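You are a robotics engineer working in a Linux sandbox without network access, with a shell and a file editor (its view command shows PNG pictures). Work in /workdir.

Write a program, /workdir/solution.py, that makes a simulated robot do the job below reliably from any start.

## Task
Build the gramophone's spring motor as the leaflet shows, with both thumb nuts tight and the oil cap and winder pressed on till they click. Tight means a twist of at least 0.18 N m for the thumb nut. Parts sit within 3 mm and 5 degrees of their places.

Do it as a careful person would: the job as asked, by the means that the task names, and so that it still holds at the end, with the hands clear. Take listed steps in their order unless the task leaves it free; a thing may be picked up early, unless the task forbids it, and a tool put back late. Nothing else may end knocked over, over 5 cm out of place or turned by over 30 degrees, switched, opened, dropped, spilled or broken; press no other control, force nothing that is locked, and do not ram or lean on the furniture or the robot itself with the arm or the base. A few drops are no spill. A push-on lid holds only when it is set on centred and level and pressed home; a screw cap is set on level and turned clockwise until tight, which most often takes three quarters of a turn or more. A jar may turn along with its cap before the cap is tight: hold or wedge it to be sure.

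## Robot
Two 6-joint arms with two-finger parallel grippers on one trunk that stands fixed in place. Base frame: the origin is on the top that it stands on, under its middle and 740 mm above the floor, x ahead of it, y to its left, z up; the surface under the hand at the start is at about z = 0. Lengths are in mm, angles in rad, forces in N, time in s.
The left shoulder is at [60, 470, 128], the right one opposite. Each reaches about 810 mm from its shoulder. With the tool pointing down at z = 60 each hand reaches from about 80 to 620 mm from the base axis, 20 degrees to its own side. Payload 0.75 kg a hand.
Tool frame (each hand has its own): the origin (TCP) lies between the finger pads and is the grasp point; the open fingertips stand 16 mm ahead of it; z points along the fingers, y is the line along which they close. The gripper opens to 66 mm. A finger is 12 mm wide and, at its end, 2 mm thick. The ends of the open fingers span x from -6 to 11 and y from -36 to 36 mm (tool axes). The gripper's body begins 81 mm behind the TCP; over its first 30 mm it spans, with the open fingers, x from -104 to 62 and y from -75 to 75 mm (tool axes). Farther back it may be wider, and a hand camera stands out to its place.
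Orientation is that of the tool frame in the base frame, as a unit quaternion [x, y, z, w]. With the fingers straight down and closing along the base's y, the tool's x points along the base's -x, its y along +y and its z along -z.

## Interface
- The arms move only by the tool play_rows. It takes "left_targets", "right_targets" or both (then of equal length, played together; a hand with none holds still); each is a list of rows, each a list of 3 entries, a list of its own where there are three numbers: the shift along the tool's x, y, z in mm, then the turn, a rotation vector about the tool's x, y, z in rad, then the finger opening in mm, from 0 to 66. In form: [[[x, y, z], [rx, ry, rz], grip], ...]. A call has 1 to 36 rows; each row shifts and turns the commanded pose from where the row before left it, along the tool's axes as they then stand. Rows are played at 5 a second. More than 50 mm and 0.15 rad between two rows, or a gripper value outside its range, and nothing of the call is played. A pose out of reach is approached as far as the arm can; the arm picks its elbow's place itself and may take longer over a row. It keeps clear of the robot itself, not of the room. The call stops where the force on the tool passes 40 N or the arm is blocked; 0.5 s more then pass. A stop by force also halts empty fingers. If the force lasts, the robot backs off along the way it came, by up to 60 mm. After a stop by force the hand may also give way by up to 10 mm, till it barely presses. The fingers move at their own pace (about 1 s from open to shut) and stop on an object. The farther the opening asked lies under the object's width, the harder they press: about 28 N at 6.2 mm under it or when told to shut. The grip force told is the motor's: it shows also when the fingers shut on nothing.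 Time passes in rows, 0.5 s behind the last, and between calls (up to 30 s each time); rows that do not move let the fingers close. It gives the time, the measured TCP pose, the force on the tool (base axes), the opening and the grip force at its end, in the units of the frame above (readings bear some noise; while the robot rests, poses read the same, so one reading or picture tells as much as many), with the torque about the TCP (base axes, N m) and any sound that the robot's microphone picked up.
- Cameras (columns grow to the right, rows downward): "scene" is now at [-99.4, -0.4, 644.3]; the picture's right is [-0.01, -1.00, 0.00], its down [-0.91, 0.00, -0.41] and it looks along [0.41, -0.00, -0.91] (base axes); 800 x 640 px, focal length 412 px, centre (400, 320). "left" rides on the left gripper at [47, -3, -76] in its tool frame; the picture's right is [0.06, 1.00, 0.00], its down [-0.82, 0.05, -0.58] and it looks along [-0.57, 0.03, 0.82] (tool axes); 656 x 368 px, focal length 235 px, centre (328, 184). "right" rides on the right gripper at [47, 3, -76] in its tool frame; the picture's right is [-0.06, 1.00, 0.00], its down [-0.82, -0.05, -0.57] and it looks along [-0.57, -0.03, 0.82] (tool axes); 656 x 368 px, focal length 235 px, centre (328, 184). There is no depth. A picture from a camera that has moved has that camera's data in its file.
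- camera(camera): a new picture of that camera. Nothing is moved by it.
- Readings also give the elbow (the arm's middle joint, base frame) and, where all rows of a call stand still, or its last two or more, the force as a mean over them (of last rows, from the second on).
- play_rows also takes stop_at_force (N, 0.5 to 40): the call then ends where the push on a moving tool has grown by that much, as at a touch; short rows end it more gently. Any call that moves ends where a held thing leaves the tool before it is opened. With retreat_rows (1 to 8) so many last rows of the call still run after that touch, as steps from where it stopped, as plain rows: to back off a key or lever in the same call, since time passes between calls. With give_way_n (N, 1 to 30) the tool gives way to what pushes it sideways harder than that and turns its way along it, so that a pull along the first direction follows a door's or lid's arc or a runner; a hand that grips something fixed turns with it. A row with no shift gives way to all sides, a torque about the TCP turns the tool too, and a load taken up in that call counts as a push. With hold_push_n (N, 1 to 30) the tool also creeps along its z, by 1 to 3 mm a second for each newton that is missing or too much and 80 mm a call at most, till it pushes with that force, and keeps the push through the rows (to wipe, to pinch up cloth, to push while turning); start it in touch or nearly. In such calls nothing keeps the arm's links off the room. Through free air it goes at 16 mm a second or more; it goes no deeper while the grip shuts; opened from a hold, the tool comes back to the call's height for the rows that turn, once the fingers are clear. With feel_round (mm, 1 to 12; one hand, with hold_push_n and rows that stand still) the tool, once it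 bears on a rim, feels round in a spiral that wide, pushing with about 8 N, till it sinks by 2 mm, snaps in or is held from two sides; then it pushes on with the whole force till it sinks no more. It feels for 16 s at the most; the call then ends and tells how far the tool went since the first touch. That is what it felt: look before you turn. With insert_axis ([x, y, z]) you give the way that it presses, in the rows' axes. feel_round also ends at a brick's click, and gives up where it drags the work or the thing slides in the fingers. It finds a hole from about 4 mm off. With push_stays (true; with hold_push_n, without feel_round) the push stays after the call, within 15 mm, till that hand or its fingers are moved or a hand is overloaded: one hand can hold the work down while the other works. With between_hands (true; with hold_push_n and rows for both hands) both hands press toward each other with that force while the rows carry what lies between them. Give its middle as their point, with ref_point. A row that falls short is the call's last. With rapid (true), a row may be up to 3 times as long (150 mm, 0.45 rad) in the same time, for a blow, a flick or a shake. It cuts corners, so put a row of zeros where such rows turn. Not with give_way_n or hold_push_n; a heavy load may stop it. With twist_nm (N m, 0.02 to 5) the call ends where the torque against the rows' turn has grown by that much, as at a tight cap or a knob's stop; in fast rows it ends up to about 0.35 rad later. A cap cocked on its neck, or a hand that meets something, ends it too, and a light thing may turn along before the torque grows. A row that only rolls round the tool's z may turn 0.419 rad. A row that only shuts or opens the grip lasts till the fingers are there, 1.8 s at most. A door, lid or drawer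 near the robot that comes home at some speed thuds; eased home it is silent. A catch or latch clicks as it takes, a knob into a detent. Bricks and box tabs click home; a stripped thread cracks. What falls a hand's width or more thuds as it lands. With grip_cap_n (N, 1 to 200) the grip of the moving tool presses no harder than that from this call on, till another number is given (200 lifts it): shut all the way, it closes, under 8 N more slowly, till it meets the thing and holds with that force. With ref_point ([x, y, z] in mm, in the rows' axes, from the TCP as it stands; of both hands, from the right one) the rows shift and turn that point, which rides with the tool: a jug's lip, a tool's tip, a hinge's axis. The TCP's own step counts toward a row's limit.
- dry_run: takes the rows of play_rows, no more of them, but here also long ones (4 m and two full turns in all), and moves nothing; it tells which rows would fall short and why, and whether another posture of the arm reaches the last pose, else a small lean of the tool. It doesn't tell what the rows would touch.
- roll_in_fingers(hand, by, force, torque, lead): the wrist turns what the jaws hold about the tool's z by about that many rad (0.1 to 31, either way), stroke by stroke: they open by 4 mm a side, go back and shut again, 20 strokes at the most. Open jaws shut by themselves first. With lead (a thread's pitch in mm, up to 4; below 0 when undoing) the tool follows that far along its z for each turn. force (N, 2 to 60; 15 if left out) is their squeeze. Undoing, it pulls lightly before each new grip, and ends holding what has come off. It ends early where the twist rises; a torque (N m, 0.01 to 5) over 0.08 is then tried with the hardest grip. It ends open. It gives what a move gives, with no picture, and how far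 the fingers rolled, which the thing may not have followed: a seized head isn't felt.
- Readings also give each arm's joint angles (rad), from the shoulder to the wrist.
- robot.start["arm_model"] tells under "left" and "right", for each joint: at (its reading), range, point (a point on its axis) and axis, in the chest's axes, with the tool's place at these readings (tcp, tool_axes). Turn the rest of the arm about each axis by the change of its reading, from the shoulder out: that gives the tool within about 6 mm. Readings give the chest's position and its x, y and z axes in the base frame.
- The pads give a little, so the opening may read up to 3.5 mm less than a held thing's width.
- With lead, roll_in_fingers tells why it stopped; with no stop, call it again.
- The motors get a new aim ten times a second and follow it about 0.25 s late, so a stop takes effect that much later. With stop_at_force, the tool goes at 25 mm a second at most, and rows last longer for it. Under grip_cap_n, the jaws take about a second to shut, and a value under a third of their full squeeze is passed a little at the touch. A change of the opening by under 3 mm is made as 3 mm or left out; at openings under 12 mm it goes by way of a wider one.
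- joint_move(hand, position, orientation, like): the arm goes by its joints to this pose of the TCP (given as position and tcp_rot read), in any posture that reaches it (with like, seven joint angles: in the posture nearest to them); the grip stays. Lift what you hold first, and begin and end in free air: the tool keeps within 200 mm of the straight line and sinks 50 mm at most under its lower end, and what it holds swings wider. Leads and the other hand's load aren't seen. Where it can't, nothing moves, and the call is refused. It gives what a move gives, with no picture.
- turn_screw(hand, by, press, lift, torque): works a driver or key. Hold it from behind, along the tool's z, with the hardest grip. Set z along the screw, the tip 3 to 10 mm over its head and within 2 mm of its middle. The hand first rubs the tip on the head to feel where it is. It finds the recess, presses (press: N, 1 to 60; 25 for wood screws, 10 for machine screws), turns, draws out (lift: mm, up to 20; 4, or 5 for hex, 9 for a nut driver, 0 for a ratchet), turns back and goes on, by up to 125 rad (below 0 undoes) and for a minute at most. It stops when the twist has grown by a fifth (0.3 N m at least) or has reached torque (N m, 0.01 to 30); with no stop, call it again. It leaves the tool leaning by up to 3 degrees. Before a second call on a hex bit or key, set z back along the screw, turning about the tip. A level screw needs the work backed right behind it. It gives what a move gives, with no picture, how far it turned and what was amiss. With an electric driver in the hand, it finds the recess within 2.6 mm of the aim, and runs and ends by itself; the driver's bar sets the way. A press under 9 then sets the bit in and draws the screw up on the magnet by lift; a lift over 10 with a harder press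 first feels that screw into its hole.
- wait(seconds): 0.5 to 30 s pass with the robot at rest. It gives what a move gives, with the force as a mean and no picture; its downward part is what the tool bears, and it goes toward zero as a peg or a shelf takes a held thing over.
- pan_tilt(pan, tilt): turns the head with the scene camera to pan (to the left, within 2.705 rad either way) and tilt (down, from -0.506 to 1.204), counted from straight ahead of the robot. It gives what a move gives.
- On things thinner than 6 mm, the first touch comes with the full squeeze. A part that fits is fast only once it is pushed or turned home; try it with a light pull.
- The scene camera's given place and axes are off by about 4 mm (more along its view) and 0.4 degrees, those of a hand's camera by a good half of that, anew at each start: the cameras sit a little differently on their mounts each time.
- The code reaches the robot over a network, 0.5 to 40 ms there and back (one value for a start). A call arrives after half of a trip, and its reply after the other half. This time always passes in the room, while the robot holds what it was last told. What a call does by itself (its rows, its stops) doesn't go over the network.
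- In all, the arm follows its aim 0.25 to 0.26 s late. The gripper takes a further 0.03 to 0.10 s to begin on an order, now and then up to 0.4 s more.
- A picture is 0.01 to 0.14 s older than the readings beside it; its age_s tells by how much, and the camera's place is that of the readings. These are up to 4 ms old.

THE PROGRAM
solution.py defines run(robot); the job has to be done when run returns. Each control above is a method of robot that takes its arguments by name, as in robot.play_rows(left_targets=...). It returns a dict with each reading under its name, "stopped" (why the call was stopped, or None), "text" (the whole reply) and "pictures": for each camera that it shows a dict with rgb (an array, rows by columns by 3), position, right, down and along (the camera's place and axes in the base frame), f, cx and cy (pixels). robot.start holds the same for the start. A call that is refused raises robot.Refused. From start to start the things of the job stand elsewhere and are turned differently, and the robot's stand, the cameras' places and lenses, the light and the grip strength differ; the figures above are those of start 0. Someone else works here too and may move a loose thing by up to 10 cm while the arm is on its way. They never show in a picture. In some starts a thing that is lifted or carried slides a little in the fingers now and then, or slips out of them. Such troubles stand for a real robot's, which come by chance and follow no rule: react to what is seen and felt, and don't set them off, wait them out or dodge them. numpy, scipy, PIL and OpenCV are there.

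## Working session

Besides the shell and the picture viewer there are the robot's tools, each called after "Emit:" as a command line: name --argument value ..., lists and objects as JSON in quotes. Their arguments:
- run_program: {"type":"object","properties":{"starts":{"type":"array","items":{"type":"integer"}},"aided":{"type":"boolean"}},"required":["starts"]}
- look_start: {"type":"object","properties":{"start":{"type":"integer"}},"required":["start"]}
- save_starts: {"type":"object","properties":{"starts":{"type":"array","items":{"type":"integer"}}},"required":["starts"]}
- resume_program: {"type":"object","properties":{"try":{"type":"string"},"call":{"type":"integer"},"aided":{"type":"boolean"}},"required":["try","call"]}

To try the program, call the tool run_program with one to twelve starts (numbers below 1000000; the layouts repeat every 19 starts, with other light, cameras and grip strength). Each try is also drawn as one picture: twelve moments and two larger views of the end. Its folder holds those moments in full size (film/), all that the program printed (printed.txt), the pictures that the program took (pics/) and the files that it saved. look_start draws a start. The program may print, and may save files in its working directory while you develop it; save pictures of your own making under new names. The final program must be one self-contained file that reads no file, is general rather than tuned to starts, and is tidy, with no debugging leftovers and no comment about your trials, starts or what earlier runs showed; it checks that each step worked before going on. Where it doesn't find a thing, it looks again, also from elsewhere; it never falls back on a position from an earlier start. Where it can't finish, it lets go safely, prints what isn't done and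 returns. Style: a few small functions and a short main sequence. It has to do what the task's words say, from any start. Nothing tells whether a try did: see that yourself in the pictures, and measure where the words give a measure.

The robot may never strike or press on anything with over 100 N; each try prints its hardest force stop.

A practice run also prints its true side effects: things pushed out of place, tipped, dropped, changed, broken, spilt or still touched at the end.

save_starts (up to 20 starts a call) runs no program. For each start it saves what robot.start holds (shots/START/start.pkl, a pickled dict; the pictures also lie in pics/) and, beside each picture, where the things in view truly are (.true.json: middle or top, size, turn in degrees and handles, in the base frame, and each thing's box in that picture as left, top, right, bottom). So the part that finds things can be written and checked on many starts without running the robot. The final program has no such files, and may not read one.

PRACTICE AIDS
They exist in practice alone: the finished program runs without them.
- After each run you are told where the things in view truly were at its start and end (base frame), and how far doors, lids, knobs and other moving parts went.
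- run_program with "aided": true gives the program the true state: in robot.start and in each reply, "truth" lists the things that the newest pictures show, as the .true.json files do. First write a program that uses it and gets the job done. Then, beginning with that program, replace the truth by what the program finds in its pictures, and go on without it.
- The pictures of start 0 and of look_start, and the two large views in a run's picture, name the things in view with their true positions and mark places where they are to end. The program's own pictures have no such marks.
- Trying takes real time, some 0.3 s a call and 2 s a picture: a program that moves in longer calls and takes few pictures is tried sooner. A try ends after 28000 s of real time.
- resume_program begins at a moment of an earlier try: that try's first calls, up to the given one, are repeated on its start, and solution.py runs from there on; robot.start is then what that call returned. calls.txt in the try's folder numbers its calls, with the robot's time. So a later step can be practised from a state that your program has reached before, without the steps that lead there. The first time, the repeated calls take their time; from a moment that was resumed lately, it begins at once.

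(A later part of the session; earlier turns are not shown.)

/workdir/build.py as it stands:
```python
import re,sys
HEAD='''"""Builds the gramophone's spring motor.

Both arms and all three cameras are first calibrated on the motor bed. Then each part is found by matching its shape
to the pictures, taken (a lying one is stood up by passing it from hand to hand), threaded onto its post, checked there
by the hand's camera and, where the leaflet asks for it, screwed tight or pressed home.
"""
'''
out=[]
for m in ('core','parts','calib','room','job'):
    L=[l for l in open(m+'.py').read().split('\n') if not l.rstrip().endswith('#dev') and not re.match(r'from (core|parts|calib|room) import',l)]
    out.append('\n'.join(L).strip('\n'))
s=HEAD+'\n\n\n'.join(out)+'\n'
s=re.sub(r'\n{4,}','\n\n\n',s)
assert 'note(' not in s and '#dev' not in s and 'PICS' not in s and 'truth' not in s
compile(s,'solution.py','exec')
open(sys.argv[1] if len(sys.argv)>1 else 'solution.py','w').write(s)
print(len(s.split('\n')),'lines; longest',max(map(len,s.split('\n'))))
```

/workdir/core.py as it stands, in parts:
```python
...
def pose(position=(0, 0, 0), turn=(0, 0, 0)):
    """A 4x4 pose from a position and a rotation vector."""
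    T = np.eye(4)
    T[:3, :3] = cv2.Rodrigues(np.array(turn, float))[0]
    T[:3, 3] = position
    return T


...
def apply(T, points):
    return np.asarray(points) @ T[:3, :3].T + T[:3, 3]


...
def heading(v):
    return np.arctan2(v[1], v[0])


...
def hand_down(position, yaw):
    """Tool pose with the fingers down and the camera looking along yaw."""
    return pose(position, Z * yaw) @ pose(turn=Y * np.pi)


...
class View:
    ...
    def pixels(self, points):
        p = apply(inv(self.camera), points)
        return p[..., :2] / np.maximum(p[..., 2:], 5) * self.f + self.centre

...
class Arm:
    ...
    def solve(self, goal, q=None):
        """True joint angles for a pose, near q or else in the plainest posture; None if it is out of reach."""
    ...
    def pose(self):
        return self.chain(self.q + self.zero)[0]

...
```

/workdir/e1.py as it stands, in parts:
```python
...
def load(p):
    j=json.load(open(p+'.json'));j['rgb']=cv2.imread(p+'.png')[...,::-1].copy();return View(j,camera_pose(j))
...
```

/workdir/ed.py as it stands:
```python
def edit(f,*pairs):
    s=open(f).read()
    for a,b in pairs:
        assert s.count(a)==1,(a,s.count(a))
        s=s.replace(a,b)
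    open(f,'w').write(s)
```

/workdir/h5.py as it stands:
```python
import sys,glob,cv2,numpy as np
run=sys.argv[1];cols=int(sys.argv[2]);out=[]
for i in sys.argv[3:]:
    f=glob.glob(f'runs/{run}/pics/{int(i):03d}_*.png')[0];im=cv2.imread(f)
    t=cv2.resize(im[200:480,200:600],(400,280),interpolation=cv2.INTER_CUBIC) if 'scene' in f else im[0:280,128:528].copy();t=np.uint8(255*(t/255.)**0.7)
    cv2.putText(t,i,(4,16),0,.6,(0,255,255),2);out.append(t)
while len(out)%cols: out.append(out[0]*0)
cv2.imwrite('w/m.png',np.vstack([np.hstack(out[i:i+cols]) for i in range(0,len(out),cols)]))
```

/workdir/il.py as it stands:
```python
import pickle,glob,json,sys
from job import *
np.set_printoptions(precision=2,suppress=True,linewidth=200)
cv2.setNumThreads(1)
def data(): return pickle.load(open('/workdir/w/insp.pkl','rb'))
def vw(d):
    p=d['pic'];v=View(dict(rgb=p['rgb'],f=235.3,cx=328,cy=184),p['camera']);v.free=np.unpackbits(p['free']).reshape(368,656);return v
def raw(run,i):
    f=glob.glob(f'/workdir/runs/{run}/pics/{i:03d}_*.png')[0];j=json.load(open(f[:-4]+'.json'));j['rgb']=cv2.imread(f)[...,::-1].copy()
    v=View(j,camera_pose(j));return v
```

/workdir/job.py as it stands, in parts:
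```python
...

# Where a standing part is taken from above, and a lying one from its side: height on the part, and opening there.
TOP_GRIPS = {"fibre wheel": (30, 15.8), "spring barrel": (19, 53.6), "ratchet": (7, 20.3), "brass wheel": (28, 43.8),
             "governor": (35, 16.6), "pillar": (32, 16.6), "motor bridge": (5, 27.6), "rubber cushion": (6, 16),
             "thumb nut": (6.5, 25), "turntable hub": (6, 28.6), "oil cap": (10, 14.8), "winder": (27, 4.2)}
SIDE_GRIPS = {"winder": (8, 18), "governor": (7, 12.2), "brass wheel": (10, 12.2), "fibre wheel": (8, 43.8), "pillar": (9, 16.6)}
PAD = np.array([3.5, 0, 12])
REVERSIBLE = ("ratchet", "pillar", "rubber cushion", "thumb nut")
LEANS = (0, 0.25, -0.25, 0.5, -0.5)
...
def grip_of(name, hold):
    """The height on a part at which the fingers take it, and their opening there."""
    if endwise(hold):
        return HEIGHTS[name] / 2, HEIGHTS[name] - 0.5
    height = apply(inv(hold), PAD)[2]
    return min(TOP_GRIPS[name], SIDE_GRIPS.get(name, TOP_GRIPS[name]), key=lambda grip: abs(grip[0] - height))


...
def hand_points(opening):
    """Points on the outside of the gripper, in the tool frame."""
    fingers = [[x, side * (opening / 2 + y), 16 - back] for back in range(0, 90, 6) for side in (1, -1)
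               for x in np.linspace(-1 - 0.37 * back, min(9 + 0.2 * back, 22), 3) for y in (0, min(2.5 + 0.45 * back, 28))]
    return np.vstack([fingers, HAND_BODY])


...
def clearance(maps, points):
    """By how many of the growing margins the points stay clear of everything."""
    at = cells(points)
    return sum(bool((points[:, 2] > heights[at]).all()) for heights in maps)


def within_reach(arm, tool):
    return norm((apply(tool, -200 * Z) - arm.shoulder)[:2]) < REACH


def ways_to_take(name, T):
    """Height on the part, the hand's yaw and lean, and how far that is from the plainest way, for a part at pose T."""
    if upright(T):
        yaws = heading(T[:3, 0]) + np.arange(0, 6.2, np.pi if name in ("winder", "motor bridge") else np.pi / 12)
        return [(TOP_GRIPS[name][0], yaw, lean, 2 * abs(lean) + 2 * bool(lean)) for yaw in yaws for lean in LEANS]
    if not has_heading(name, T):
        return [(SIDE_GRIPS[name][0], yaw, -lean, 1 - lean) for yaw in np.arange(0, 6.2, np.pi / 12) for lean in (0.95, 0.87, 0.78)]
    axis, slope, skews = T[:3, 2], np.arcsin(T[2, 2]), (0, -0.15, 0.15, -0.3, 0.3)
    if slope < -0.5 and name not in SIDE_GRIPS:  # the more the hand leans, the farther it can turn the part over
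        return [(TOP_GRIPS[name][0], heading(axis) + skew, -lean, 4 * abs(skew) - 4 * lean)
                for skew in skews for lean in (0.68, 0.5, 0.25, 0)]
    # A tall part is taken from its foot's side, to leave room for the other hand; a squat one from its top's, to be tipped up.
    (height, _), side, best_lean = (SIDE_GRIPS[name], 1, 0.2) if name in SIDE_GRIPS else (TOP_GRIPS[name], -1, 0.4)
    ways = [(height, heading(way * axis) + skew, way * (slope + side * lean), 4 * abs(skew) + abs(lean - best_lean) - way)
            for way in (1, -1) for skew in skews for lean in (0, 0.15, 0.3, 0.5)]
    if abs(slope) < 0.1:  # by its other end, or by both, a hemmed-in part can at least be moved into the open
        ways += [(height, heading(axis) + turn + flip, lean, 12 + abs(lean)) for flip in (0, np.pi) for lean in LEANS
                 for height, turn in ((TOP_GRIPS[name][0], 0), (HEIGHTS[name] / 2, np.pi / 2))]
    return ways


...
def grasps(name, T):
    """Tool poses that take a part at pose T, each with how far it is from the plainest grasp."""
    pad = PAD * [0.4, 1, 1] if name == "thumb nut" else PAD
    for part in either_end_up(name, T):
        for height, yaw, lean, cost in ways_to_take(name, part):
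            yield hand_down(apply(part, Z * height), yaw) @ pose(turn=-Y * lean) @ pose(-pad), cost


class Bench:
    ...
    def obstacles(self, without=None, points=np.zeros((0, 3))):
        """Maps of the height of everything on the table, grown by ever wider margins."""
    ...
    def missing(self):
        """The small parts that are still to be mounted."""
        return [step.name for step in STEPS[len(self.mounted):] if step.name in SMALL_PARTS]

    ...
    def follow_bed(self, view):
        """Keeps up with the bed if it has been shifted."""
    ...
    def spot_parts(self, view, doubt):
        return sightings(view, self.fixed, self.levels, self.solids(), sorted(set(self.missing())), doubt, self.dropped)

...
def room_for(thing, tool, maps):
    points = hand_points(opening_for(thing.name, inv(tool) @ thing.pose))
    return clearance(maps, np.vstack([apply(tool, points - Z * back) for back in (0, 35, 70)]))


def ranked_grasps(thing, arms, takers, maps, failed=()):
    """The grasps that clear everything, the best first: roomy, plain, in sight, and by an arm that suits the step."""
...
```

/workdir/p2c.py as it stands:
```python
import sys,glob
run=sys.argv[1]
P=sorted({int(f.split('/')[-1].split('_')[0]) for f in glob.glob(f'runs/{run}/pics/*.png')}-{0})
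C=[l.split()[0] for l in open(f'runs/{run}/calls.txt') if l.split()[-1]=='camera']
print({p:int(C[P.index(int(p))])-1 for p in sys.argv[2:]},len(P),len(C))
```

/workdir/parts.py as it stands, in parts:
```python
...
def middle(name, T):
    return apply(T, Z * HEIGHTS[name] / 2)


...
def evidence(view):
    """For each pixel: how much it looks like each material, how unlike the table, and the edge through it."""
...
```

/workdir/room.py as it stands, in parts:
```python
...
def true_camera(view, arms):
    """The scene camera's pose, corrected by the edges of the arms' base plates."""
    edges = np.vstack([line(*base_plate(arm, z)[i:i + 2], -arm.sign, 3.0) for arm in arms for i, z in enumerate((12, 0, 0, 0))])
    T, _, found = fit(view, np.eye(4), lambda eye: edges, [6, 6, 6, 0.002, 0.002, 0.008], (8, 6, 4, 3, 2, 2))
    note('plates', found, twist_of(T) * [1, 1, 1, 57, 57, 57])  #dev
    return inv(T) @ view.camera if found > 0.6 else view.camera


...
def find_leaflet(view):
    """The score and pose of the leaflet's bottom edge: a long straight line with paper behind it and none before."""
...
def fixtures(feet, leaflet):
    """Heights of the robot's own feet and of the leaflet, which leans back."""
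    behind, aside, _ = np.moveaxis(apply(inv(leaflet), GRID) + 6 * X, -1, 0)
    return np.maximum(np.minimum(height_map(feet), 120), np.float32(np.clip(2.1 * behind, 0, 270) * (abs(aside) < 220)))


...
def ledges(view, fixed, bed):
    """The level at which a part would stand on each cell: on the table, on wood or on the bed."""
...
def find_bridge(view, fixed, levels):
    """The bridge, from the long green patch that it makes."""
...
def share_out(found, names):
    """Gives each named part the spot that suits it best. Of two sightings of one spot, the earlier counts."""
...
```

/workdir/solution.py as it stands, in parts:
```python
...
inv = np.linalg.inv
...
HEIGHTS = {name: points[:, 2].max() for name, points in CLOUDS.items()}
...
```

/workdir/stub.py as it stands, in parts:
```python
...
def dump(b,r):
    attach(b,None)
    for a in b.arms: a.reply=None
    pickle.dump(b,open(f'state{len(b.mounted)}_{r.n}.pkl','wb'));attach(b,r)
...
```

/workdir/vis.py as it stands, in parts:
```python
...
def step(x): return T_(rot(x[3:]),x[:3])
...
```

View /workdir/runs/066_start222/film.png

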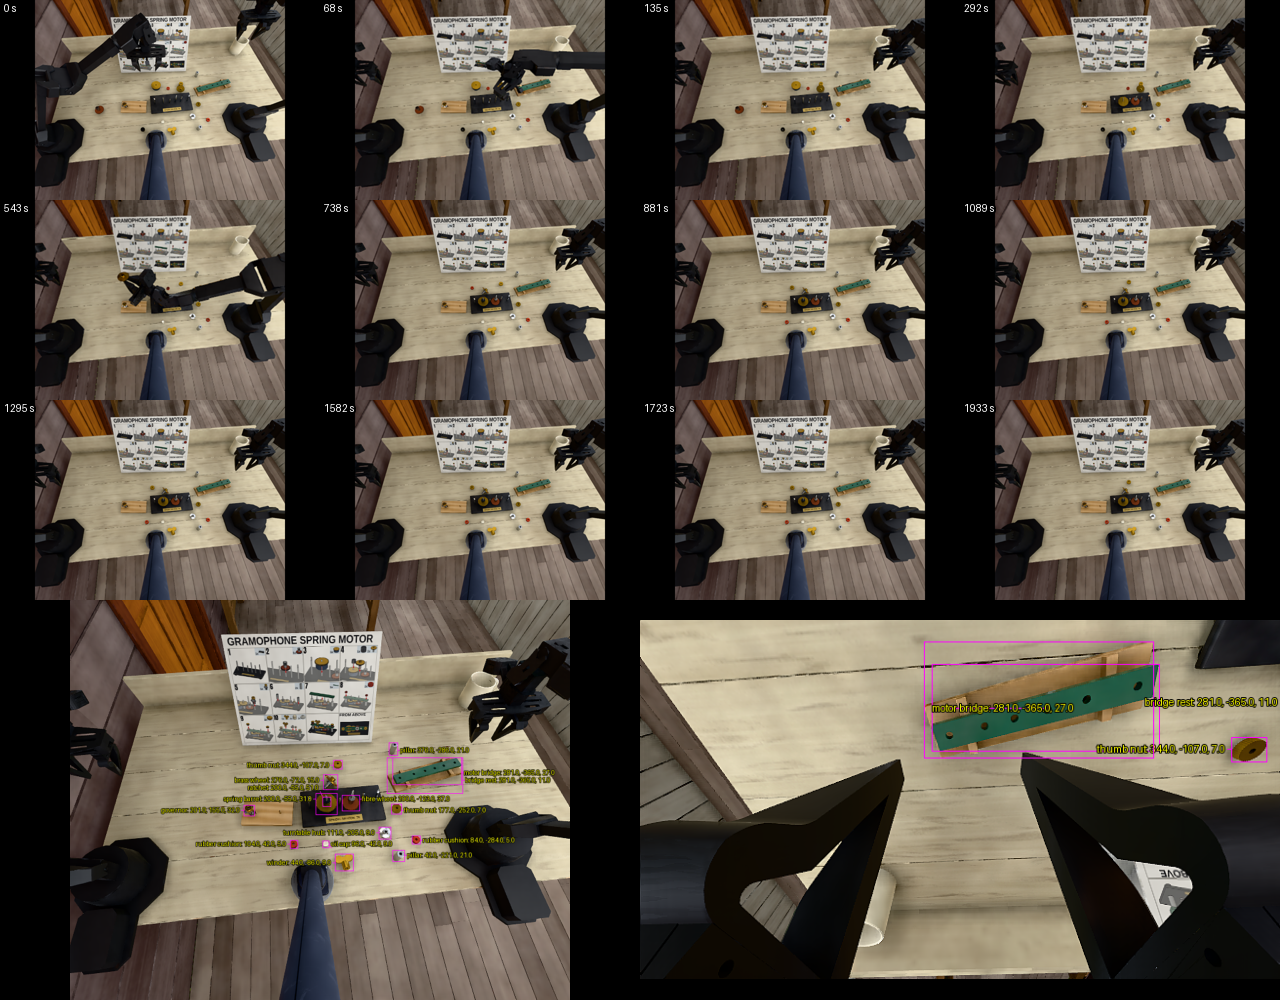

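```bash
cd /workdir && cat > k2.py <<'EOF'
from il import *
import pickle
run='066_start222'
st=sorted(glob.glob('runs/*_start13/state*.pkl')+glob.glob('runs/*_start51/state3*.pkl'));print([s for s in st if 'state3' in s])
b=pickle.load(open([s for s in st if 'state3' in s][-1],'rb'));b.dropped='brass wheel';b.close_ups=[]
v=raw(run,517);v.camera=true_camera(v,b.arms);v.maps=evidence(v)
b.leaflet=find_leaflet(v)[1];b.fixed=fixtures(b.feet,b.leaflet);b.follow_bed(v);b.levels=ledges(v,b.fixed,b.bed);b.loose=find_bridge(v,b.fixed,b.levels)
found=b.spot_parts(v,0.1);parts,b.unknown=share_out(found,b.missing());b.loose+=parts
print(b.bed[:3,3])
for t in b.loose+b.unknown: print(t.name,middle(t.name,t.pose),round(t.score,2),round(np.degrees(np.arccos(t.pose[2,2]))),round(np.degrees(heading(t.pose[:3,2]))))
pickle.dump(b,open('w/b222.pkl','wb'))
t=[t for t in b.loose if t.name=='brass wheel'][0];maps=b.obstacles(t)
G=list(grasps(t.name,t.pose));print(len(G),[room_for(t,g,maps) for g,_ in G]);print(len(ranked_grasps(t,b.arms,b.arms,maps)))
x,y=np.int32(v.pixels(middle(t.name,t.pose)));im=cv2.resize(v.rgb[y-45:y+45,x-60:x+60],None,fx=5,fy=5,interpolation=cv2.INTER_CUBIC)
w=raw(run,522);im2=cv2.resize(w.rgb,(802,450))
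f=sorted(glob.glob('runs/066_start217/film/*.png'))[-1]
cv2.imwrite('w/m.png',np.uint8(255*(np.hstack([im,im2])/255.)**.7)[...,::-1])
EOF
python3 k2.py
```

```text
['runs/022_start13/state3_314.pkl', 'runs/025_start51/state3_273.pkl']
[199.9  -99.23   0.  ]
motor bridge [ 280.97 -366.33   26.51] 0.82 0 0
rubber cushion [  82.82 -284.61    4.51] 0.86 0 0
thumb nut [ 177.23 -253.13    6.51] 0.83 0 0
winder [ 43.53 -85.2    8.12] 0.81 108 8
rubber cushion [103.92  43.18   4.51] 0.79 0 0
thumb nut [ 323.48 -179.52    6.51] 0.78 0 0
pillar [ 375.54 -286.26   21.01] 0.62 0 0
pillar [  41.23 -221.44   21.01] 0.61 0 0
oil cap [ 94.38 -41.48   8.5 ] 0.56 0 0
governor [200.63 153.53  32.26] 0.53 0 0
turntable hub [ 110.12 -205.31    8.51] 0.39 0 0
brass wheel [276.3  -71.8   16.67] 0.37 61 -57
pillar [ 0.96 46.89  9.  ] 0.36 90 -4
40 [0, 0, 0, 0, 0, 0, 0, 0, 0, 0, 0, 0, 0, 0, 0, 0, 0, 0, 0, 0, 0, 0, 0, 0, 0, 0, 0, 0, 0, 0, 0, 0, 0, 0, 0, 0, 0, 0, 0, 0]
0
```

View /workdir/w/m.png

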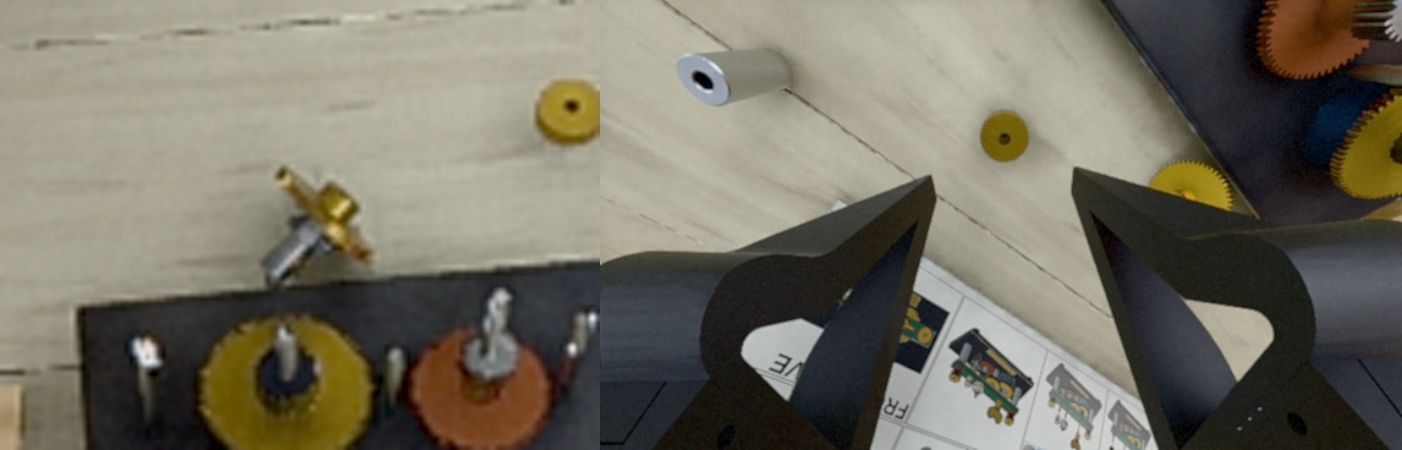

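```bash
cd /workdir && cat > k3.py <<'EOF'
from il import *
b=pickle.load(open('w/b222.pkl','rb'));t=[t for t in b.loose if t.name=='brass wheel'][0];maps=b.obstacles(t);T=t.pose;axis=T[:3,2]
import job
for height,op in ((29.5,66),(29.5,58),(37,38),(37,30)):
  print(height,op,apply(T,Z*height))
  for flip in (0,np.pi):
    row=[]
    for lean in LEANS+(0.75,-0.75):
        tool=hand_down(apply(T,Z*height),heading(axis)+flip)@pose(turn=-Y*lean)@pose(-PAD);hold=inv(tool)@T
        pts=hand_points(op);r=clearance(maps,np.vstack([apply(tool,pts-Z*k) for k in (0,35,70)]))
        ok=[a.side[0] for a in b.arms if within_reach(a,tool) and a.solve(tool@pose(-Z*70)) is not None]
        row.append((lean,int(np.degrees(np.arccos(-hold[2,2]))),r,''.join(ok)))
    print('  ',round(flip),row)
EOF
python3 k3.py; python3 h5.py 066_start217 3 $(python3 - <<'EOF'
import glob
P=sorted(int(f.split('/')[-1].split('_')[0]) for f in glob.glob('/workdir/runs/066_start217/pics/*.png') if 'scene' not in f)
print(*[p for p in P if 385<p<560][::2][:12])
EOF
)
```

```text
29.5 66 [280.66 -78.6   21.15]
   0 [(0, 61, 0, 'r'), (0.25, 75, 0, 'lr'), (-0.25, 46, 0, 'r'), (0.5, 89, 0, 'lr'), (-0.5, 32, 0, 'r'), (0.75, 103, 0, 'lr'), (-0.75, 18, 0, 'r')]
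   3 [(0, 61, 0, 'r'), (0.25, 46, 0, 'r'), (-0.25, 75, 0, 'lr'), (0.5, 32, 0, 'r'), (-0.5, 89, 0, 'lr'), (0.75, 18, 0, 'r'), (-0.75, 103, 0, 'lr')]
29.5 58 [280.66 -78.6   21.15]
   0 [(0, 61, 0, 'r'), (0.25, 75, 0, 'lr'), (-0.25, 46, 0, 'r'), (0.5, 89, 0, 'lr'), (-0.5, 32, 0, 'r'), (0.75, 103, 0, 'lr'), (-0.75, 18, 0, 'r')]
   3 [(0, 61, 0, 'r'), (0.25, 46, 0, 'r'), (-0.25, 75, 0, 'lr'), (0.5, 32, 0, 'r'), (-0.5, 89, 0, 'lr'), (0.75, 18, 0, 'r'), (-0.75, 103, 0, 'lr')]
37 38 [284.2  -84.13  24.79]
   0 [(0, 61, 4, 'r'), (0.25, 75, 4, 'lr'), (-0.25, 46, 4, 'r'), (0.5, 89, 4, 'lr'), (-0.5, 32, 4, 'r'), (0.75, 103, 0, 'lr'), (-0.75, 18, 4, 'r')]
   3 [(0, 61, 4, 'r'), (0.25, 46, 4, 'r'), (-0.25, 75, 4, 'lr'), (0.5, 32, 4, 'r'), (-0.5, 89, 0, 'lr'), (0.75, 18, 4, 'r'), (-0.75, 103, 0, 'lr')]
37 30 [284.2  -84.13  24.79]
   0 [(0, 61, 4, 'r'), (0.25, 75, 4, 'lr'), (-0.25, 46, 4, 'r'), (0.5, 89, 4, 'lr'), (-0.5, 32, 4, 'r'), (0.75, 103, 0, 'lr'), (-0.75, 18, 4, 'r')]
   3 [(0, 61, 4, 'r'), (0.25, 46, 4, 'r'), (-0.25, 75, 4, 'lr'), (0.5, 32, 4, 'r'), (-0.5, 89, 0, 'lr'), (0.75, 18, 4, 'r'), (-0.75, 103, 0, 'lr')]
```

View /workdir/w/m.png

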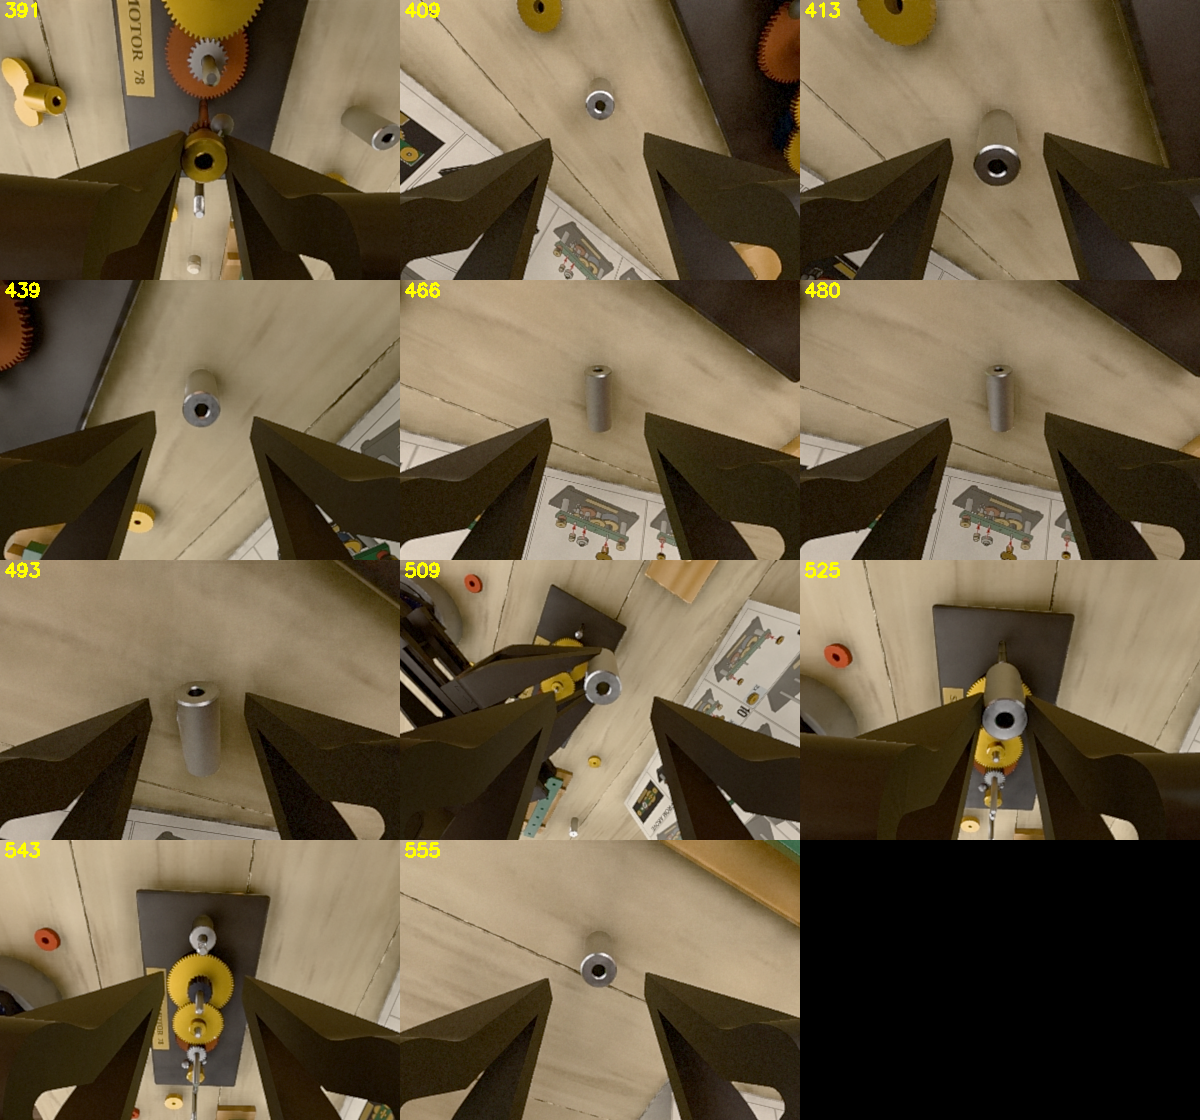

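```bash
cd /workdir && python3 - <<'EOF'
from ed import edit
edit('job.py',
('''PAD = np.array([3.5, 0, 12])
''','''BOSS_GRIPS = {"brass wheel": (39, 14.2)}
PAD = np.array([3.5, 0, 12])
'''),
('# Where a standing part is taken from above, and a lying one from its side: height on the part, and opening there.',
 '# Where a standing part is taken from above, and a lying one from its side or by its boss: height on the part, and opening there.'),
('''    return min(TOP_GRIPS[name], SIDE_GRIPS.get(name, TOP_GRIPS[name]), key=lambda grip: abs(grip[0] - height))
''','''    grips = [table[name] for table in (TOP_GRIPS, SIDE_GRIPS, BOSS_GRIPS) if name in table]
    return min(grips, key=lambda grip: abs(grip[0] - height))
'''),
('''    if abs(slope) < 0.1:  # by its other end, or by both, a hemmed-in part can at least be moved into the open
        ways += [(height, heading(axis) + turn + flip, lean, 12 + abs(lean)) for flip in (0, np.pi) for lean in LEANS
                 for height, turn in ((TOP_GRIPS[name][0], 0), (HEIGHTS[name] / 2, np.pi / 2))]
    return ways
''','''    # By its other end, or by both, a hemmed-in part can at least be moved into the open.
    spare = [] if name == "winder" else [(BOSS_GRIPS.get(name, TOP_GRIPS[name])[0], 0)]
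    spare += [(HEIGHTS[name] / 2, np.pi / 2)] if abs(slope) < 0.1 else []
    return ways + [(height, heading(axis) + turn + flip, lean, 12 + abs(lean))
                   for flip in (0, np.pi) for lean in LEANS for height, turn in spare]
'''))
EOF
cp stub.py solution.py; echo 4 > upto.txt; rm -f hook.py; python3 p2c.py 066_start222 477 517; sed -n 440,470p runs/066_start222/calls.txt | tr '\n' ';'
```

```text
{'477': 435, '517': 474} 132 132
440 773.9 s play_rows;441 773.9 s camera;442 776.0 s play_rows;443 776.0 s camera;444 777.0 s play_rows;445 778.2 s play_rows;446 780.3 s play_rows;447 781.0 s joint_move;448 781.8 s play_rows;449 781.8 s camera;450 784.1 s play_rows;451 785.3 s play_rows;452 786.6 s play_rows;453 786.9 s dry_run;454 789.1 s play_rows;455 789.8 s joint_move;456 791.1 s play_rows;457 791.9 s play_rows;458 793.4 s play_rows;459 794.2 s joint_move;460 795.1 s play_rows;461 796.2 s play_rows;462 797.6 s play_rows;463 798.3 s joint_move;464 799.2 s play_rows;465 800.0 s play_rows;466 800.7 s play_rows;467 801.4 s joint_move;468 802.4 s play_rows;469 803.1 s play_rows;470 803.9 s play_rows;
```

Emit:
run_program --starts '[222,203]' --aided true

```text
start 222: the program ran to its end; ended at 594 s after 391 calls; force stops 0; side effects: none; picture: runs/067_start222/film.png
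truly, at the start (base frame, mm): fibre wheel middle [200.0, 299.0, 19.0], turned 86.0 degrees; spring barrel middle [321.0, -26.0, 13.0], turned -143.0 degrees; brass wheel middle [290.0, -170.0, 15.0], turned -134.0 degrees; ratchet middle [66.0, 64.0, 8.0], turned -62.0 degrees; governor middle [201.0, 155.0, 32.0], turned 12.0 degrees; motor bridge middle [281.0, -365.0, 27.0], turned -79.0 degrees; pillar middle [42.0, -221.0, 21.0], turned 98.0 degrees; rubber cushion middle [301.0, -97.0, 5.0], turned -108.0 degrees; pillar middle [376.0, -286.0, 21.0], turned 108.0 degrees; rubber cushion middle [84.0, -284.0, 5.0], turned 42.0 degrees; turntable hub middle [111.0, -205.0, 9.0], turned -77.0 degrees; thumb nut middle [177.0, -252.0, 7.0], turned -41.0 degrees; thumb nut middle [323.0, -179.0, 7.0], turned -177.0 degrees; oil cap middle [96.0, -42.0, 9.0], turned 175.0 degrees; winder middle [44.0, -86.0, 9.0], turned 96.0 degrees; motor bed middle [200.0, -100.0, 48.0], turned -90.0 degrees
truly, at the end (base frame, mm): fibre wheel middle [200.0, -123.0, 37.0], turned 120.0 degrees; spring barrel middle [200.0, -55.0, 31.0], turned -113.0 degrees; brass wheel middle [200.0, -91.0, 38.0], turned -166.0 degrees; ratchet middle [200.0, -55.0, 51.0], turned -6.0 degrees; governor middle [201.0, 155.0, 32.0], turned 12.0 degrees; motor bridge middle [281.0, -365.0, 27.0], turned -79.0 degrees; pillar middle [42.0, -221.0, 21.0], turned 98.0 degrees; rubber cushion middle [301.0, -97.0, 5.0], turned -108.0 degrees; pillar middle [376.0, -286.0, 21.0], turned 108.0 degrees; rubber cushion middle [84.0, -284.0, 5.0], turned 42.0 degrees; turntable hub middle [111.0, -205.0, 9.0], turned -77.0 degrees; thumb nut middle [177.0, -252.0, 7.0], turned -41.0 degrees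; thumb nut middle [323.0, -179.0, 7.0], turned -177.0 degrees; oil cap middle [96.0, -42.0, 9.0], turned 175.0 degrees; winder middle [44.0, -86.0, 9.0], turned 96.0 degrees; bridge rest middle [281.0, -365.0, 11.0], turned -79.0 degrees

start 203: the program ran to its end; ended at 668 s after 496 calls; force stops 0; side effects: none; picture: runs/067_start203/film.png
truly, at the start (base frame, mm): fibre wheel middle [200.0, 299.0, 19.0], turned 86.0 degrees; spring barrel middle [321.0, -26.0, 13.0], turned -143.0 degrees; brass wheel middle [290.0, -170.0, 15.0], turned -134.0 degrees; ratchet middle [66.0, 65.0, 8.0], turned -62.0 degrees; governor middle [200.0, 155.0, 32.0], turned 12.0 degrees; motor bridge middle [281.0, -365.0, 27.0], turned -79.0 degrees; pillar middle [42.0, -221.0, 21.0], turned 98.0 degrees; rubber cushion middle [301.0, -97.0, 5.0], turned -108.0 degrees; pillar middle [376.0, -286.0, 21.0], turned 108.0 degrees; rubber cushion middle [84.0, -284.0, 5.0], turned 42.0 degrees; turntable hub middle [111.0, -205.0, 9.0], turned -77.0 degrees; thumb nut middle [177.0, -252.0, 7.0], turned -41.0 degrees; thumb nut middle [323.0, -179.0, 7.0], turned -177.0 degrees; oil cap middle [96.0, -41.0, 9.0], turned 175.0 degrees; winder middle [44.0, -86.0, 9.0], turned 96.0 degrees; motor bed middle [200.0, -100.0, 48.0], turned -90.0 degrees
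truly, at the end (base frame, mm): fibre wheel middle [200.0, -123.0, 37.0], turned 121.0 degrees; spring barrel middle [200.0, -55.0, 31.0], turned -113.0 degrees; brass wheel middle [200.0, -91.0, 38.0], turned 178.0 degrees; ratchet middle [200.0, -55.0, 51.0], turned -15.0 degrees; governor middle [200.0, 155.0, 32.0], turned 12.0 degrees; motor bridge middle [281.0, -365.0, 27.0], turned -79.0 degrees; pillar middle [42.0, -221.0, 21.0], turned 98.0 degrees; rubber cushion middle [301.0, -97.0, 5.0], turned -108.0 degrees; pillar middle [376.0, -286.0, 21.0], turned 108.0 degrees; rubber cushion middle [84.0, -284.0, 5.0], turned 42.0 degrees; turntable hub middle [111.0, -205.0, 9.0], turned -77.0 degrees; thumb nut middle [177.0, -252.0, 7.0], turned -41.0 degrees; thumb nut middle [323.0, -179.0, 7.0], turned -177.0 degrees; oil cap middle [96.0, -41.0, 9.0], turned 175.0 degrees; winder middle [44.0, -86.0, 9.0], turned 96.0 degrees; bridge rest middle [281.0, -365.0, 11.0], turned -79.0 degrees
Setback with the brass wheel: the brass wheel slid off its post
Setback with the brass wheel: it isn't on its post
```

```bash
cd /workdir; for s in 222 203; do ls runs/067_start$s/*.pkl; sed -n '/===== brass/,$p' runs/067_start$s/log.txt | grep -v "^   #" | cut -c1-190 | head -44; done
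```

```text
runs/067_start222/log.pkl
runs/067_start222/state0_119.pkl
runs/067_start222/state1_178.pkl
runs/067_start222/state2_217.pkl
runs/067_start222/state3_297.pkl
runs/067_start222/state4_391.pkl
===== brass wheel 2 297
survey 45 [] [('pillar', array([-10.,  48.]))]
reach brass wheel right [ 277.5 -164.9   -0. ] yaw 45.0 lean 0.0 room 4
inspect brass wheel [ 29.1  -8.8   6.9  41.8 -55.4 -94. ] ['brass w~7:0.67', 'thumb n-0:0.43', 'thumb n~13:0.43', 'winder~32:0.39']
reach brass wheel right [ 306.6 -173.8    6.9] yaw -195.89 lean 29.0 room 3
inspect brass wheel [-0.5 -0.3  0.  -0.   0.  -1.7] ['brass w~7:0.53', 'thumb n0:0.42', 'thumb n~13:0.41', 'winder~14:0.36']
sight 0.58 [ 0.2  0.   0.  -0. ]
sight 0.47 [-1.7  0.8  0.  -0. ]
closed 12.2 32.8 12.2 [12.4  0.5 13.2]
reach brass wheel left [228.5 108.8 220.6] yaw -126.42 lean 0.0 room 4
giver [-0.  -0.5 -0.2]
sight 0.68 [ 0.8 -0.5  0.   0. ]
sight 0.59 [0.6 0.  0.  0. ]
sight 0.62 [0.3 0.  0.  0. ]
closed 42.9 32.6 43.8 [ 3.5  0.8 40.5]
giver [-0.7 -0.6 -0.3] ([0.0, -3.0, -2.0], 2)
set aside brass wheel [315.   0.   0.]
   down [315.9  -1.1   3. ] [ 1.3 -1.3 15.9]
survey 46 [] [('pillar', array([-20.,  49.]))]
reach brass wheel right [315.5  -1.   -0. ] yaw 60.0 lean 0.0 room 4
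inspect brass wheel [-0.7 -1.1  0.   0.   0.   0. ] ['brass w-0:0.85', 'rubber -0:0.51', 'brass w~7:0.43', 'oil cap0:0.41']
sight 0.8 [ 0.2 -0.4  0.   0. ]
sight 0.72 [-0.3  0.2  0.   0. ]
closed 42.9 32.7 43.8 [ 2.8  0.1 39.3]
in hand 0.57 [-1.  -0.1 -0.  -0.  -0.   0. ] ([0.0, 1.0, -1.0], 0)
bed 0.98 [-0.3 -0.1  0.2] 0.05
near [-0.5 -0.  70.7 -0.2  0.3  0.1] F [-0.9 -0.7 -1.4] 42.9
sunk [-0.3 -1.3 58.3 -1.6  0.8  0.1] F [-0.4 -1.8  0.2] 42.9
on axis brass wheel 0.53 [-0.3  0.1] ([1.0, -1.0, -1.0], 2)
lowered [-0.4 -1.2 32.7 -0.2 -0.  -0. ] F [0.4 1.6 1.2] 42.9
lowered [-0.2 -0.9 18.1 -0.2 -0.  -0.1] F [-1.1 -1.5 14.8] 42.9
mounted brass wheel 0.53 [-0.  -0.8] [([200.0, -91.0, 38.0], 0)]
runs/067_start203/log.pkl
runs/067_start203/state0_119.pkl
runs/067_start203/state1_179.pkl
runs/067_start203/state2_233.pkl
runs/067_start203/state3_311.pkl
runs/067_start203/state4_496.pkl
===== brass wheel 2 311
survey 26 [('brass wheel', [290.0, -170.0, 15.0], 61, 15)] []
reach brass wheel right [ 274.9 -163.6   -0. ] yaw 45.0 lean 0.0 room 4
inspect brass wheel [ 31.6 -11.9   6.9  40.7 -56.8 -96.5] ['brass w~7:0.68', 'thumb n~13:0.45', 'thumb n18:0.42', 'thumb n-0:0.40']
reach brass wheel right [ 306.4 -175.5    6.9] yaw -198.76 lean 37.59 room 3
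inspect brass wheel [-0.7  1.4  0.  -0.   0.   2.6] ['brass w~7:0.51', 'thumb n~13:0.50', 'thumb n0:0.45', 'winder~14:0.30']
sight 0.54 [-0.3 -0.1  0.  -1.4]
sight 0.49 [-1.9  0.8  0.  -0. ]
sight 0.47 [ 0.1 -0.2  0.  -0. ]
closed 13.8 33.5 12.2 [13.6 -0.3  9.4]
reach brass wheel left [230.  108.6 222.6] yaw -111.41 lean 0.0 room 4
giver [-0.1 -0.3 -0.3]
sight 0.73 [ 0.5 -0.2  0.   0. ]
sight 0.62 [0.2 1.  0.  0. ]
sight 0.6 [ 0.3  0.  -0.   0. ]
closed 44.0 32.3 43.8 [ 3.8 -0.  40.3]
giver [ 0.4 -1.  -0.3] ([-1.0, -3.0, -3.0], 2)
set aside brass wheel [315.   0.   0.]
   down [318.   -3.8   4.3] [ 0.6 -2.5 15.5]
survey 26 [] []
reach brass wheel right [316.3  -0.9  -0. ] yaw 60.0 lean 0.0 room 4
inspect brass wheel [-1.3 -0.8  0.   0.   0.   0. ] ['brass w-0:0.87', 'rubber -0:0.53', 'brass w~41:0.45', 'brass w~7:0.41']
sight 0.8 [ 0.2 -0.4  0.   0. ]
sight 0.72 [0.3 0.4 0.  0. ]
closed 44.0 33.1 43.8 [ 2.9  0.2 39.2]
in hand 0.51 [-0.4  0.3 -0.  -0.  -0.   0. ] ([1.0, -0.0, 1.0], 1)
bed 0.99 [-0.3  0.1  0.1] 0.05
near [-0.2  0.2 70.8 -0.2  0.1  0.5] F [-0.6  0.3 -2.5] 44.0
sunk [-2.2 -0.8 65.5 -0.8  0.7  0.3] F [ 0.3 -1.6 13.3] 44.0
   push 4 [200.1 -93.4  96.9] [-0.9 -2.  -1.3]  it sank and bears again, or is held from two sides; the com
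SETBACK the brass wheel slid off its post
set aside brass wheel [315.   0.   0.]
   down [316.    0.8  -0.9] [ 2.9  4.5 11. ]
survey 23 [] []
bed 1.0 [-0.1  0.8  0.3] -0.05
mounted brass wheel 0.08 [-4.3  8.2] []
stray brass wheel 0.18 [362.9 180. ]
SETBACK it isn't on its post
survey 25 [] []
reach brass wheel right [319.3   5.   -0. ] yaw 60.0 lean 0.0 room 4
inspect brass wheel [-1.4 -1.6  0.   0.   0.   0. ] ['brass w-0:0.86', 'rubber -0:0.47', 'brass w~7:0.45', 'brass w~41:0.41']
sight 0.81 [-0.  -0.2  0.   0. ]
sight 0.74 [0.2 0.5 0.  0. ]
closed 44.0 32.9 43.8 [ 2.9 -0.6 40.2]
```

```bash
cd /workdir && cat > hook.py <<'EOF'
import job
def _g(bench,step,failed,_f=job.fetch):
    bench.dropped=step.name
    return _f(bench,step,failed)
job.fetch=_g
EOF
echo "runs/067_start222/state3_297.pkl 3 435" > resume.txt; sed -n 433,437p runs/066_start222/calls.txt
```

```text
433 736.2 s play_rows
434 736.9 s joint_move
435 737.7 s play_rows
436 737.7 s camera
437 767.7 s dry_run
```

Emit:
resume_program --try "066_start222" --call 435 --aided true

```text
start 222: the program ran to its end; ended at 980 s after 146 calls; force stops 0; side effects: none; picture: runs/068_start222/film.png
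truly, at the start (base frame, mm): fibre wheel middle [200.0, 299.0, 19.0], turned 86.0 degrees; spring barrel middle [321.0, -26.0, 13.0], turned -143.0 degrees; brass wheel middle [290.0, -170.0, 15.0], turned -134.0 degrees; ratchet middle [66.0, 64.0, 8.0], turned -62.0 degrees; governor middle [201.0, 155.0, 32.0], turned 12.0 degrees; motor bridge middle [281.0, -365.0, 27.0], turned -79.0 degrees; pillar middle [42.0, -221.0, 21.0], turned 98.0 degrees; rubber cushion middle [301.0, -97.0, 5.0], turned -108.0 degrees; pillar middle [376.0, -286.0, 21.0], turned 108.0 degrees; rubber cushion middle [84.0, -284.0, 5.0], turned 42.0 degrees; turntable hub middle [111.0, -205.0, 9.0], turned -77.0 degrees; thumb nut middle [177.0, -252.0, 7.0], turned -41.0 degrees; thumb nut middle [323.0, -179.0, 7.0], turned -177.0 degrees; oil cap middle [96.0, -42.0, 9.0], turned 175.0 degrees; winder middle [44.0, -86.0, 9.0], turned 96.0 degrees; motor bed middle [200.0, -100.0, 48.0], turned -90.0 degrees
truly, at the end (base frame, mm): fibre wheel middle [200.0, -123.0, 37.0], turned 120.0 degrees; spring barrel middle [200.0, -55.0, 31.0], turned -113.0 degrees; brass wheel middle [200.0, -91.0, 38.0], turned -30.0 degrees; ratchet middle [200.0, -55.0, 51.0], turned -15.0 degrees; governor middle [201.0, 155.0, 32.0], turned 12.0 degrees; motor bridge middle [281.0, -365.0, 27.0], turned -79.0 degrees; pillar middle [42.0, -221.0, 21.0], turned 98.0 degrees; rubber cushion middle [314.0, -1.0, 5.0], turned 90.0 degrees; pillar middle [376.0, -286.0, 21.0], turned 108.0 degrees; rubber cushion middle [84.0, -284.0, 5.0], turned 42.0 degrees; turntable hub middle [111.0, -205.0, 9.0], turned -77.0 degrees; thumb nut middle [177.0, -252.0, 7.0], turned -41.0 degrees; thumb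 nut middle [323.0, -179.0, 7.0], turned -177.0 degrees; oil cap middle [96.0, -42.0, 9.0], turned 175.0 degrees; winder middle [44.0, -86.0, 9.0], turned 96.0 degrees; bridge rest middle [281.0, -365.0, 11.0], turned -79.0 degrees
Setback with the brass wheel: stopped in row 3 (left hand): the held thing left the tool; the commanded pose is now the measured one
```

```bash
cd /workdir; grep -v "^   #" runs/068_start222/log.txt | cut -c1-170 | head -50
```

```text
===== brass wheel 2 437
survey 49 [] [('pillar', array([-14.,  49.]))]
reach brass wheel left [267.2 -54.7   6.9] yaw -59.06 lean 14.32 room 4
inspect brass wheel [-0.2 -0.1  0.   0.   0.   0.3] ['brass w~7:0.53', 'thumb n~13:0.47', 'pillar~9:0.38', 'governo~10:0.33']
sight 0.48 [ 0.2 -0.4  0.   0. ]
sight 0.43 [ 1.2  1.8 -0.  12.8]
sight 0.42 [0.2 1.3 0.  4.3]
sight 0.41 [1.  1.4 0.  4.3]
sight 0.49 [ 1.4  2.3  0.  11.4]
closed 14.2 33.2 14.2 [42.1  2.2 22.7]
SETBACK stopped in row 3 (left hand): the held thing left the tool; the commanded pose is now the measured one
survey 47 [] [('pillar', array([-19.,  50.]))]
reach brass wheel right [294.9 -56.5   6.9] yaw -208.78 lean 37.59 room 4
inspect brass wheel [ 1.9 -2.   0.  -0.   0.  -0. ] ['brass w~7:0.64', 'brass w0:0.42', 'thumb n0:0.38', 'pillar~9:0.36']
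sight 0.58 [-1.1  0.1  0.   0. ]
sight 0.52 [-0.4  0.3  0.   0. ]
closed 11.5 32.4 12.2 [12.7 -0.2 10.2]
reach brass wheel left [229.3 109.9 216.6] yaw -111.2 lean 0.0 room 4
giver [-0.1 -0.3  0. ]
sight 0.69 [ 1.4  0.8  0.  -0. ]
sight 0.62 [ 0.4  0.4  0.  -0. ]
sight 0.62 [ 0.4 -0.   0.  -0. ]
closed 44.0 33.0 43.8 [ 2.9  0.4 39.7]
giver [-0.3 -0.8 -0. ] ([0.0, -3.0, -2.0], 1)
set aside brass wheel [105.  45.   0.]
   down [105.8  42.3   1.7] [ 0.2  2.5 17.1]
survey 47 [] [('pillar', array([-19.,  50.]))]
reach brass wheel right [104.8  43.    0. ] yaw 60.0 lean 0.0 room 4
inspect brass wheel [-1.2 -0.  -0.   0.   0.   0. ] ['brass w-0:0.80', 'brass w~7:0.48', 'brass w~41:0.41', 'rubber -0:0.39']
sight 0.8 [ 0.2 -0.1  0.   0. ]
sight 0.74 [0.2 0.2 0.  0. ]
closed 44.2 33.4 43.8 [ 2.5  0.2 39.2]
in hand 0.61 [-0.3  0.1 -0.   0.  -0.  -0. ] ([1.0, -1.0, -0.0], 0)
bed 0.97 [-0.4  0.1  0.3] 0.07
near [ 0.   0.1 71.8 -0.3 -0.1  0.2] F [0.  0.6 1.7] 44.2
sunk [-0.4 -2.7 56.5 -1.9  0.7 -0.3] F [-0.2 -1.1  1.3] 44.2
on axis brass wheel 0.53 [-0.1  0.1] ([1.0, 0.0, -1.0], 1)
lowered [ 0.3 -1.6 30.8 -0.6  0.2 -0.2] F [ 0.3 -0.1  2.3] 44.2
lowered [-0.1 -0.8 18.2 -0.2  0.  -0.1] F [-0.5 -1.8 15.1] 44.2
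mounted brass wheel 0.52 [ 0.1 -0.8] [([200.0, -91.0, 38.0], 0)]
```

```bash
cd /workdir && rm -f hook.py; echo 15 > upto.txt; python3 build.py; cp solution.py final_v8.py; mkdir -p bak/c12c && cp core.py parts.py calib.py room.py job.py bak/c12c/; python3 -c "import solution"; diff final_v7.py solution.py; grep -n "note(\|truth\|#dev\|open(" solution.py
```

```text
1933 lines; longest 132
1008c1008
< # Where a standing part is taken from above, and a lying one from its side: height on the part, and opening there.
---
> # Where a standing part is taken from above, and a lying one from its side or by its boss: height on the part, and opening there.
1012a1013
> BOSS_GRIPS = {"brass wheel": (39, 14.2)}
1042c1043,1044
<     return min(TOP_GRIPS[name], SIDE_GRIPS.get(name, TOP_GRIPS[name]), key=lambda grip: abs(grip[0] - height))
---
>     grips = [table[name] for table in (TOP_GRIPS, SIDE_GRIPS, BOSS_GRIPS) if name in table]
>     return min(grips, key=lambda grip: abs(grip[0] - height))
1106,1109c1108,1112
<     if abs(slope) < 0.1:  # by its other end, or by both, a hemmed-in part can at least be moved into the open
<         ways += [(height, heading(axis) + turn + flip, lean, 12 + abs(lean)) for flip in (0, np.pi) for lean in LEANS
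<                  for height, turn in ((TOP_GRIPS[name][0], 0), (HEIGHTS[name] / 2, np.pi / 2))]
<     return ways
---
>     # By its other end, or by both, a hemmed-in part can at least be moved into the open.
>     spare = [] if name == "winder" else [(BOSS_GRIPS.get(name, TOP_GRIPS[name])[0], 0)]
>     spare += [(HEIGHTS[name] / 2, np.pi / 2)] if abs(slope) < 0.1 else []
>     return ways + [(height, heading(axis) + turn + flip, lean, 12 + abs(lean))
>                    for flip in (0, np.pi) for lean in LEANS for height, turn in spare]
```

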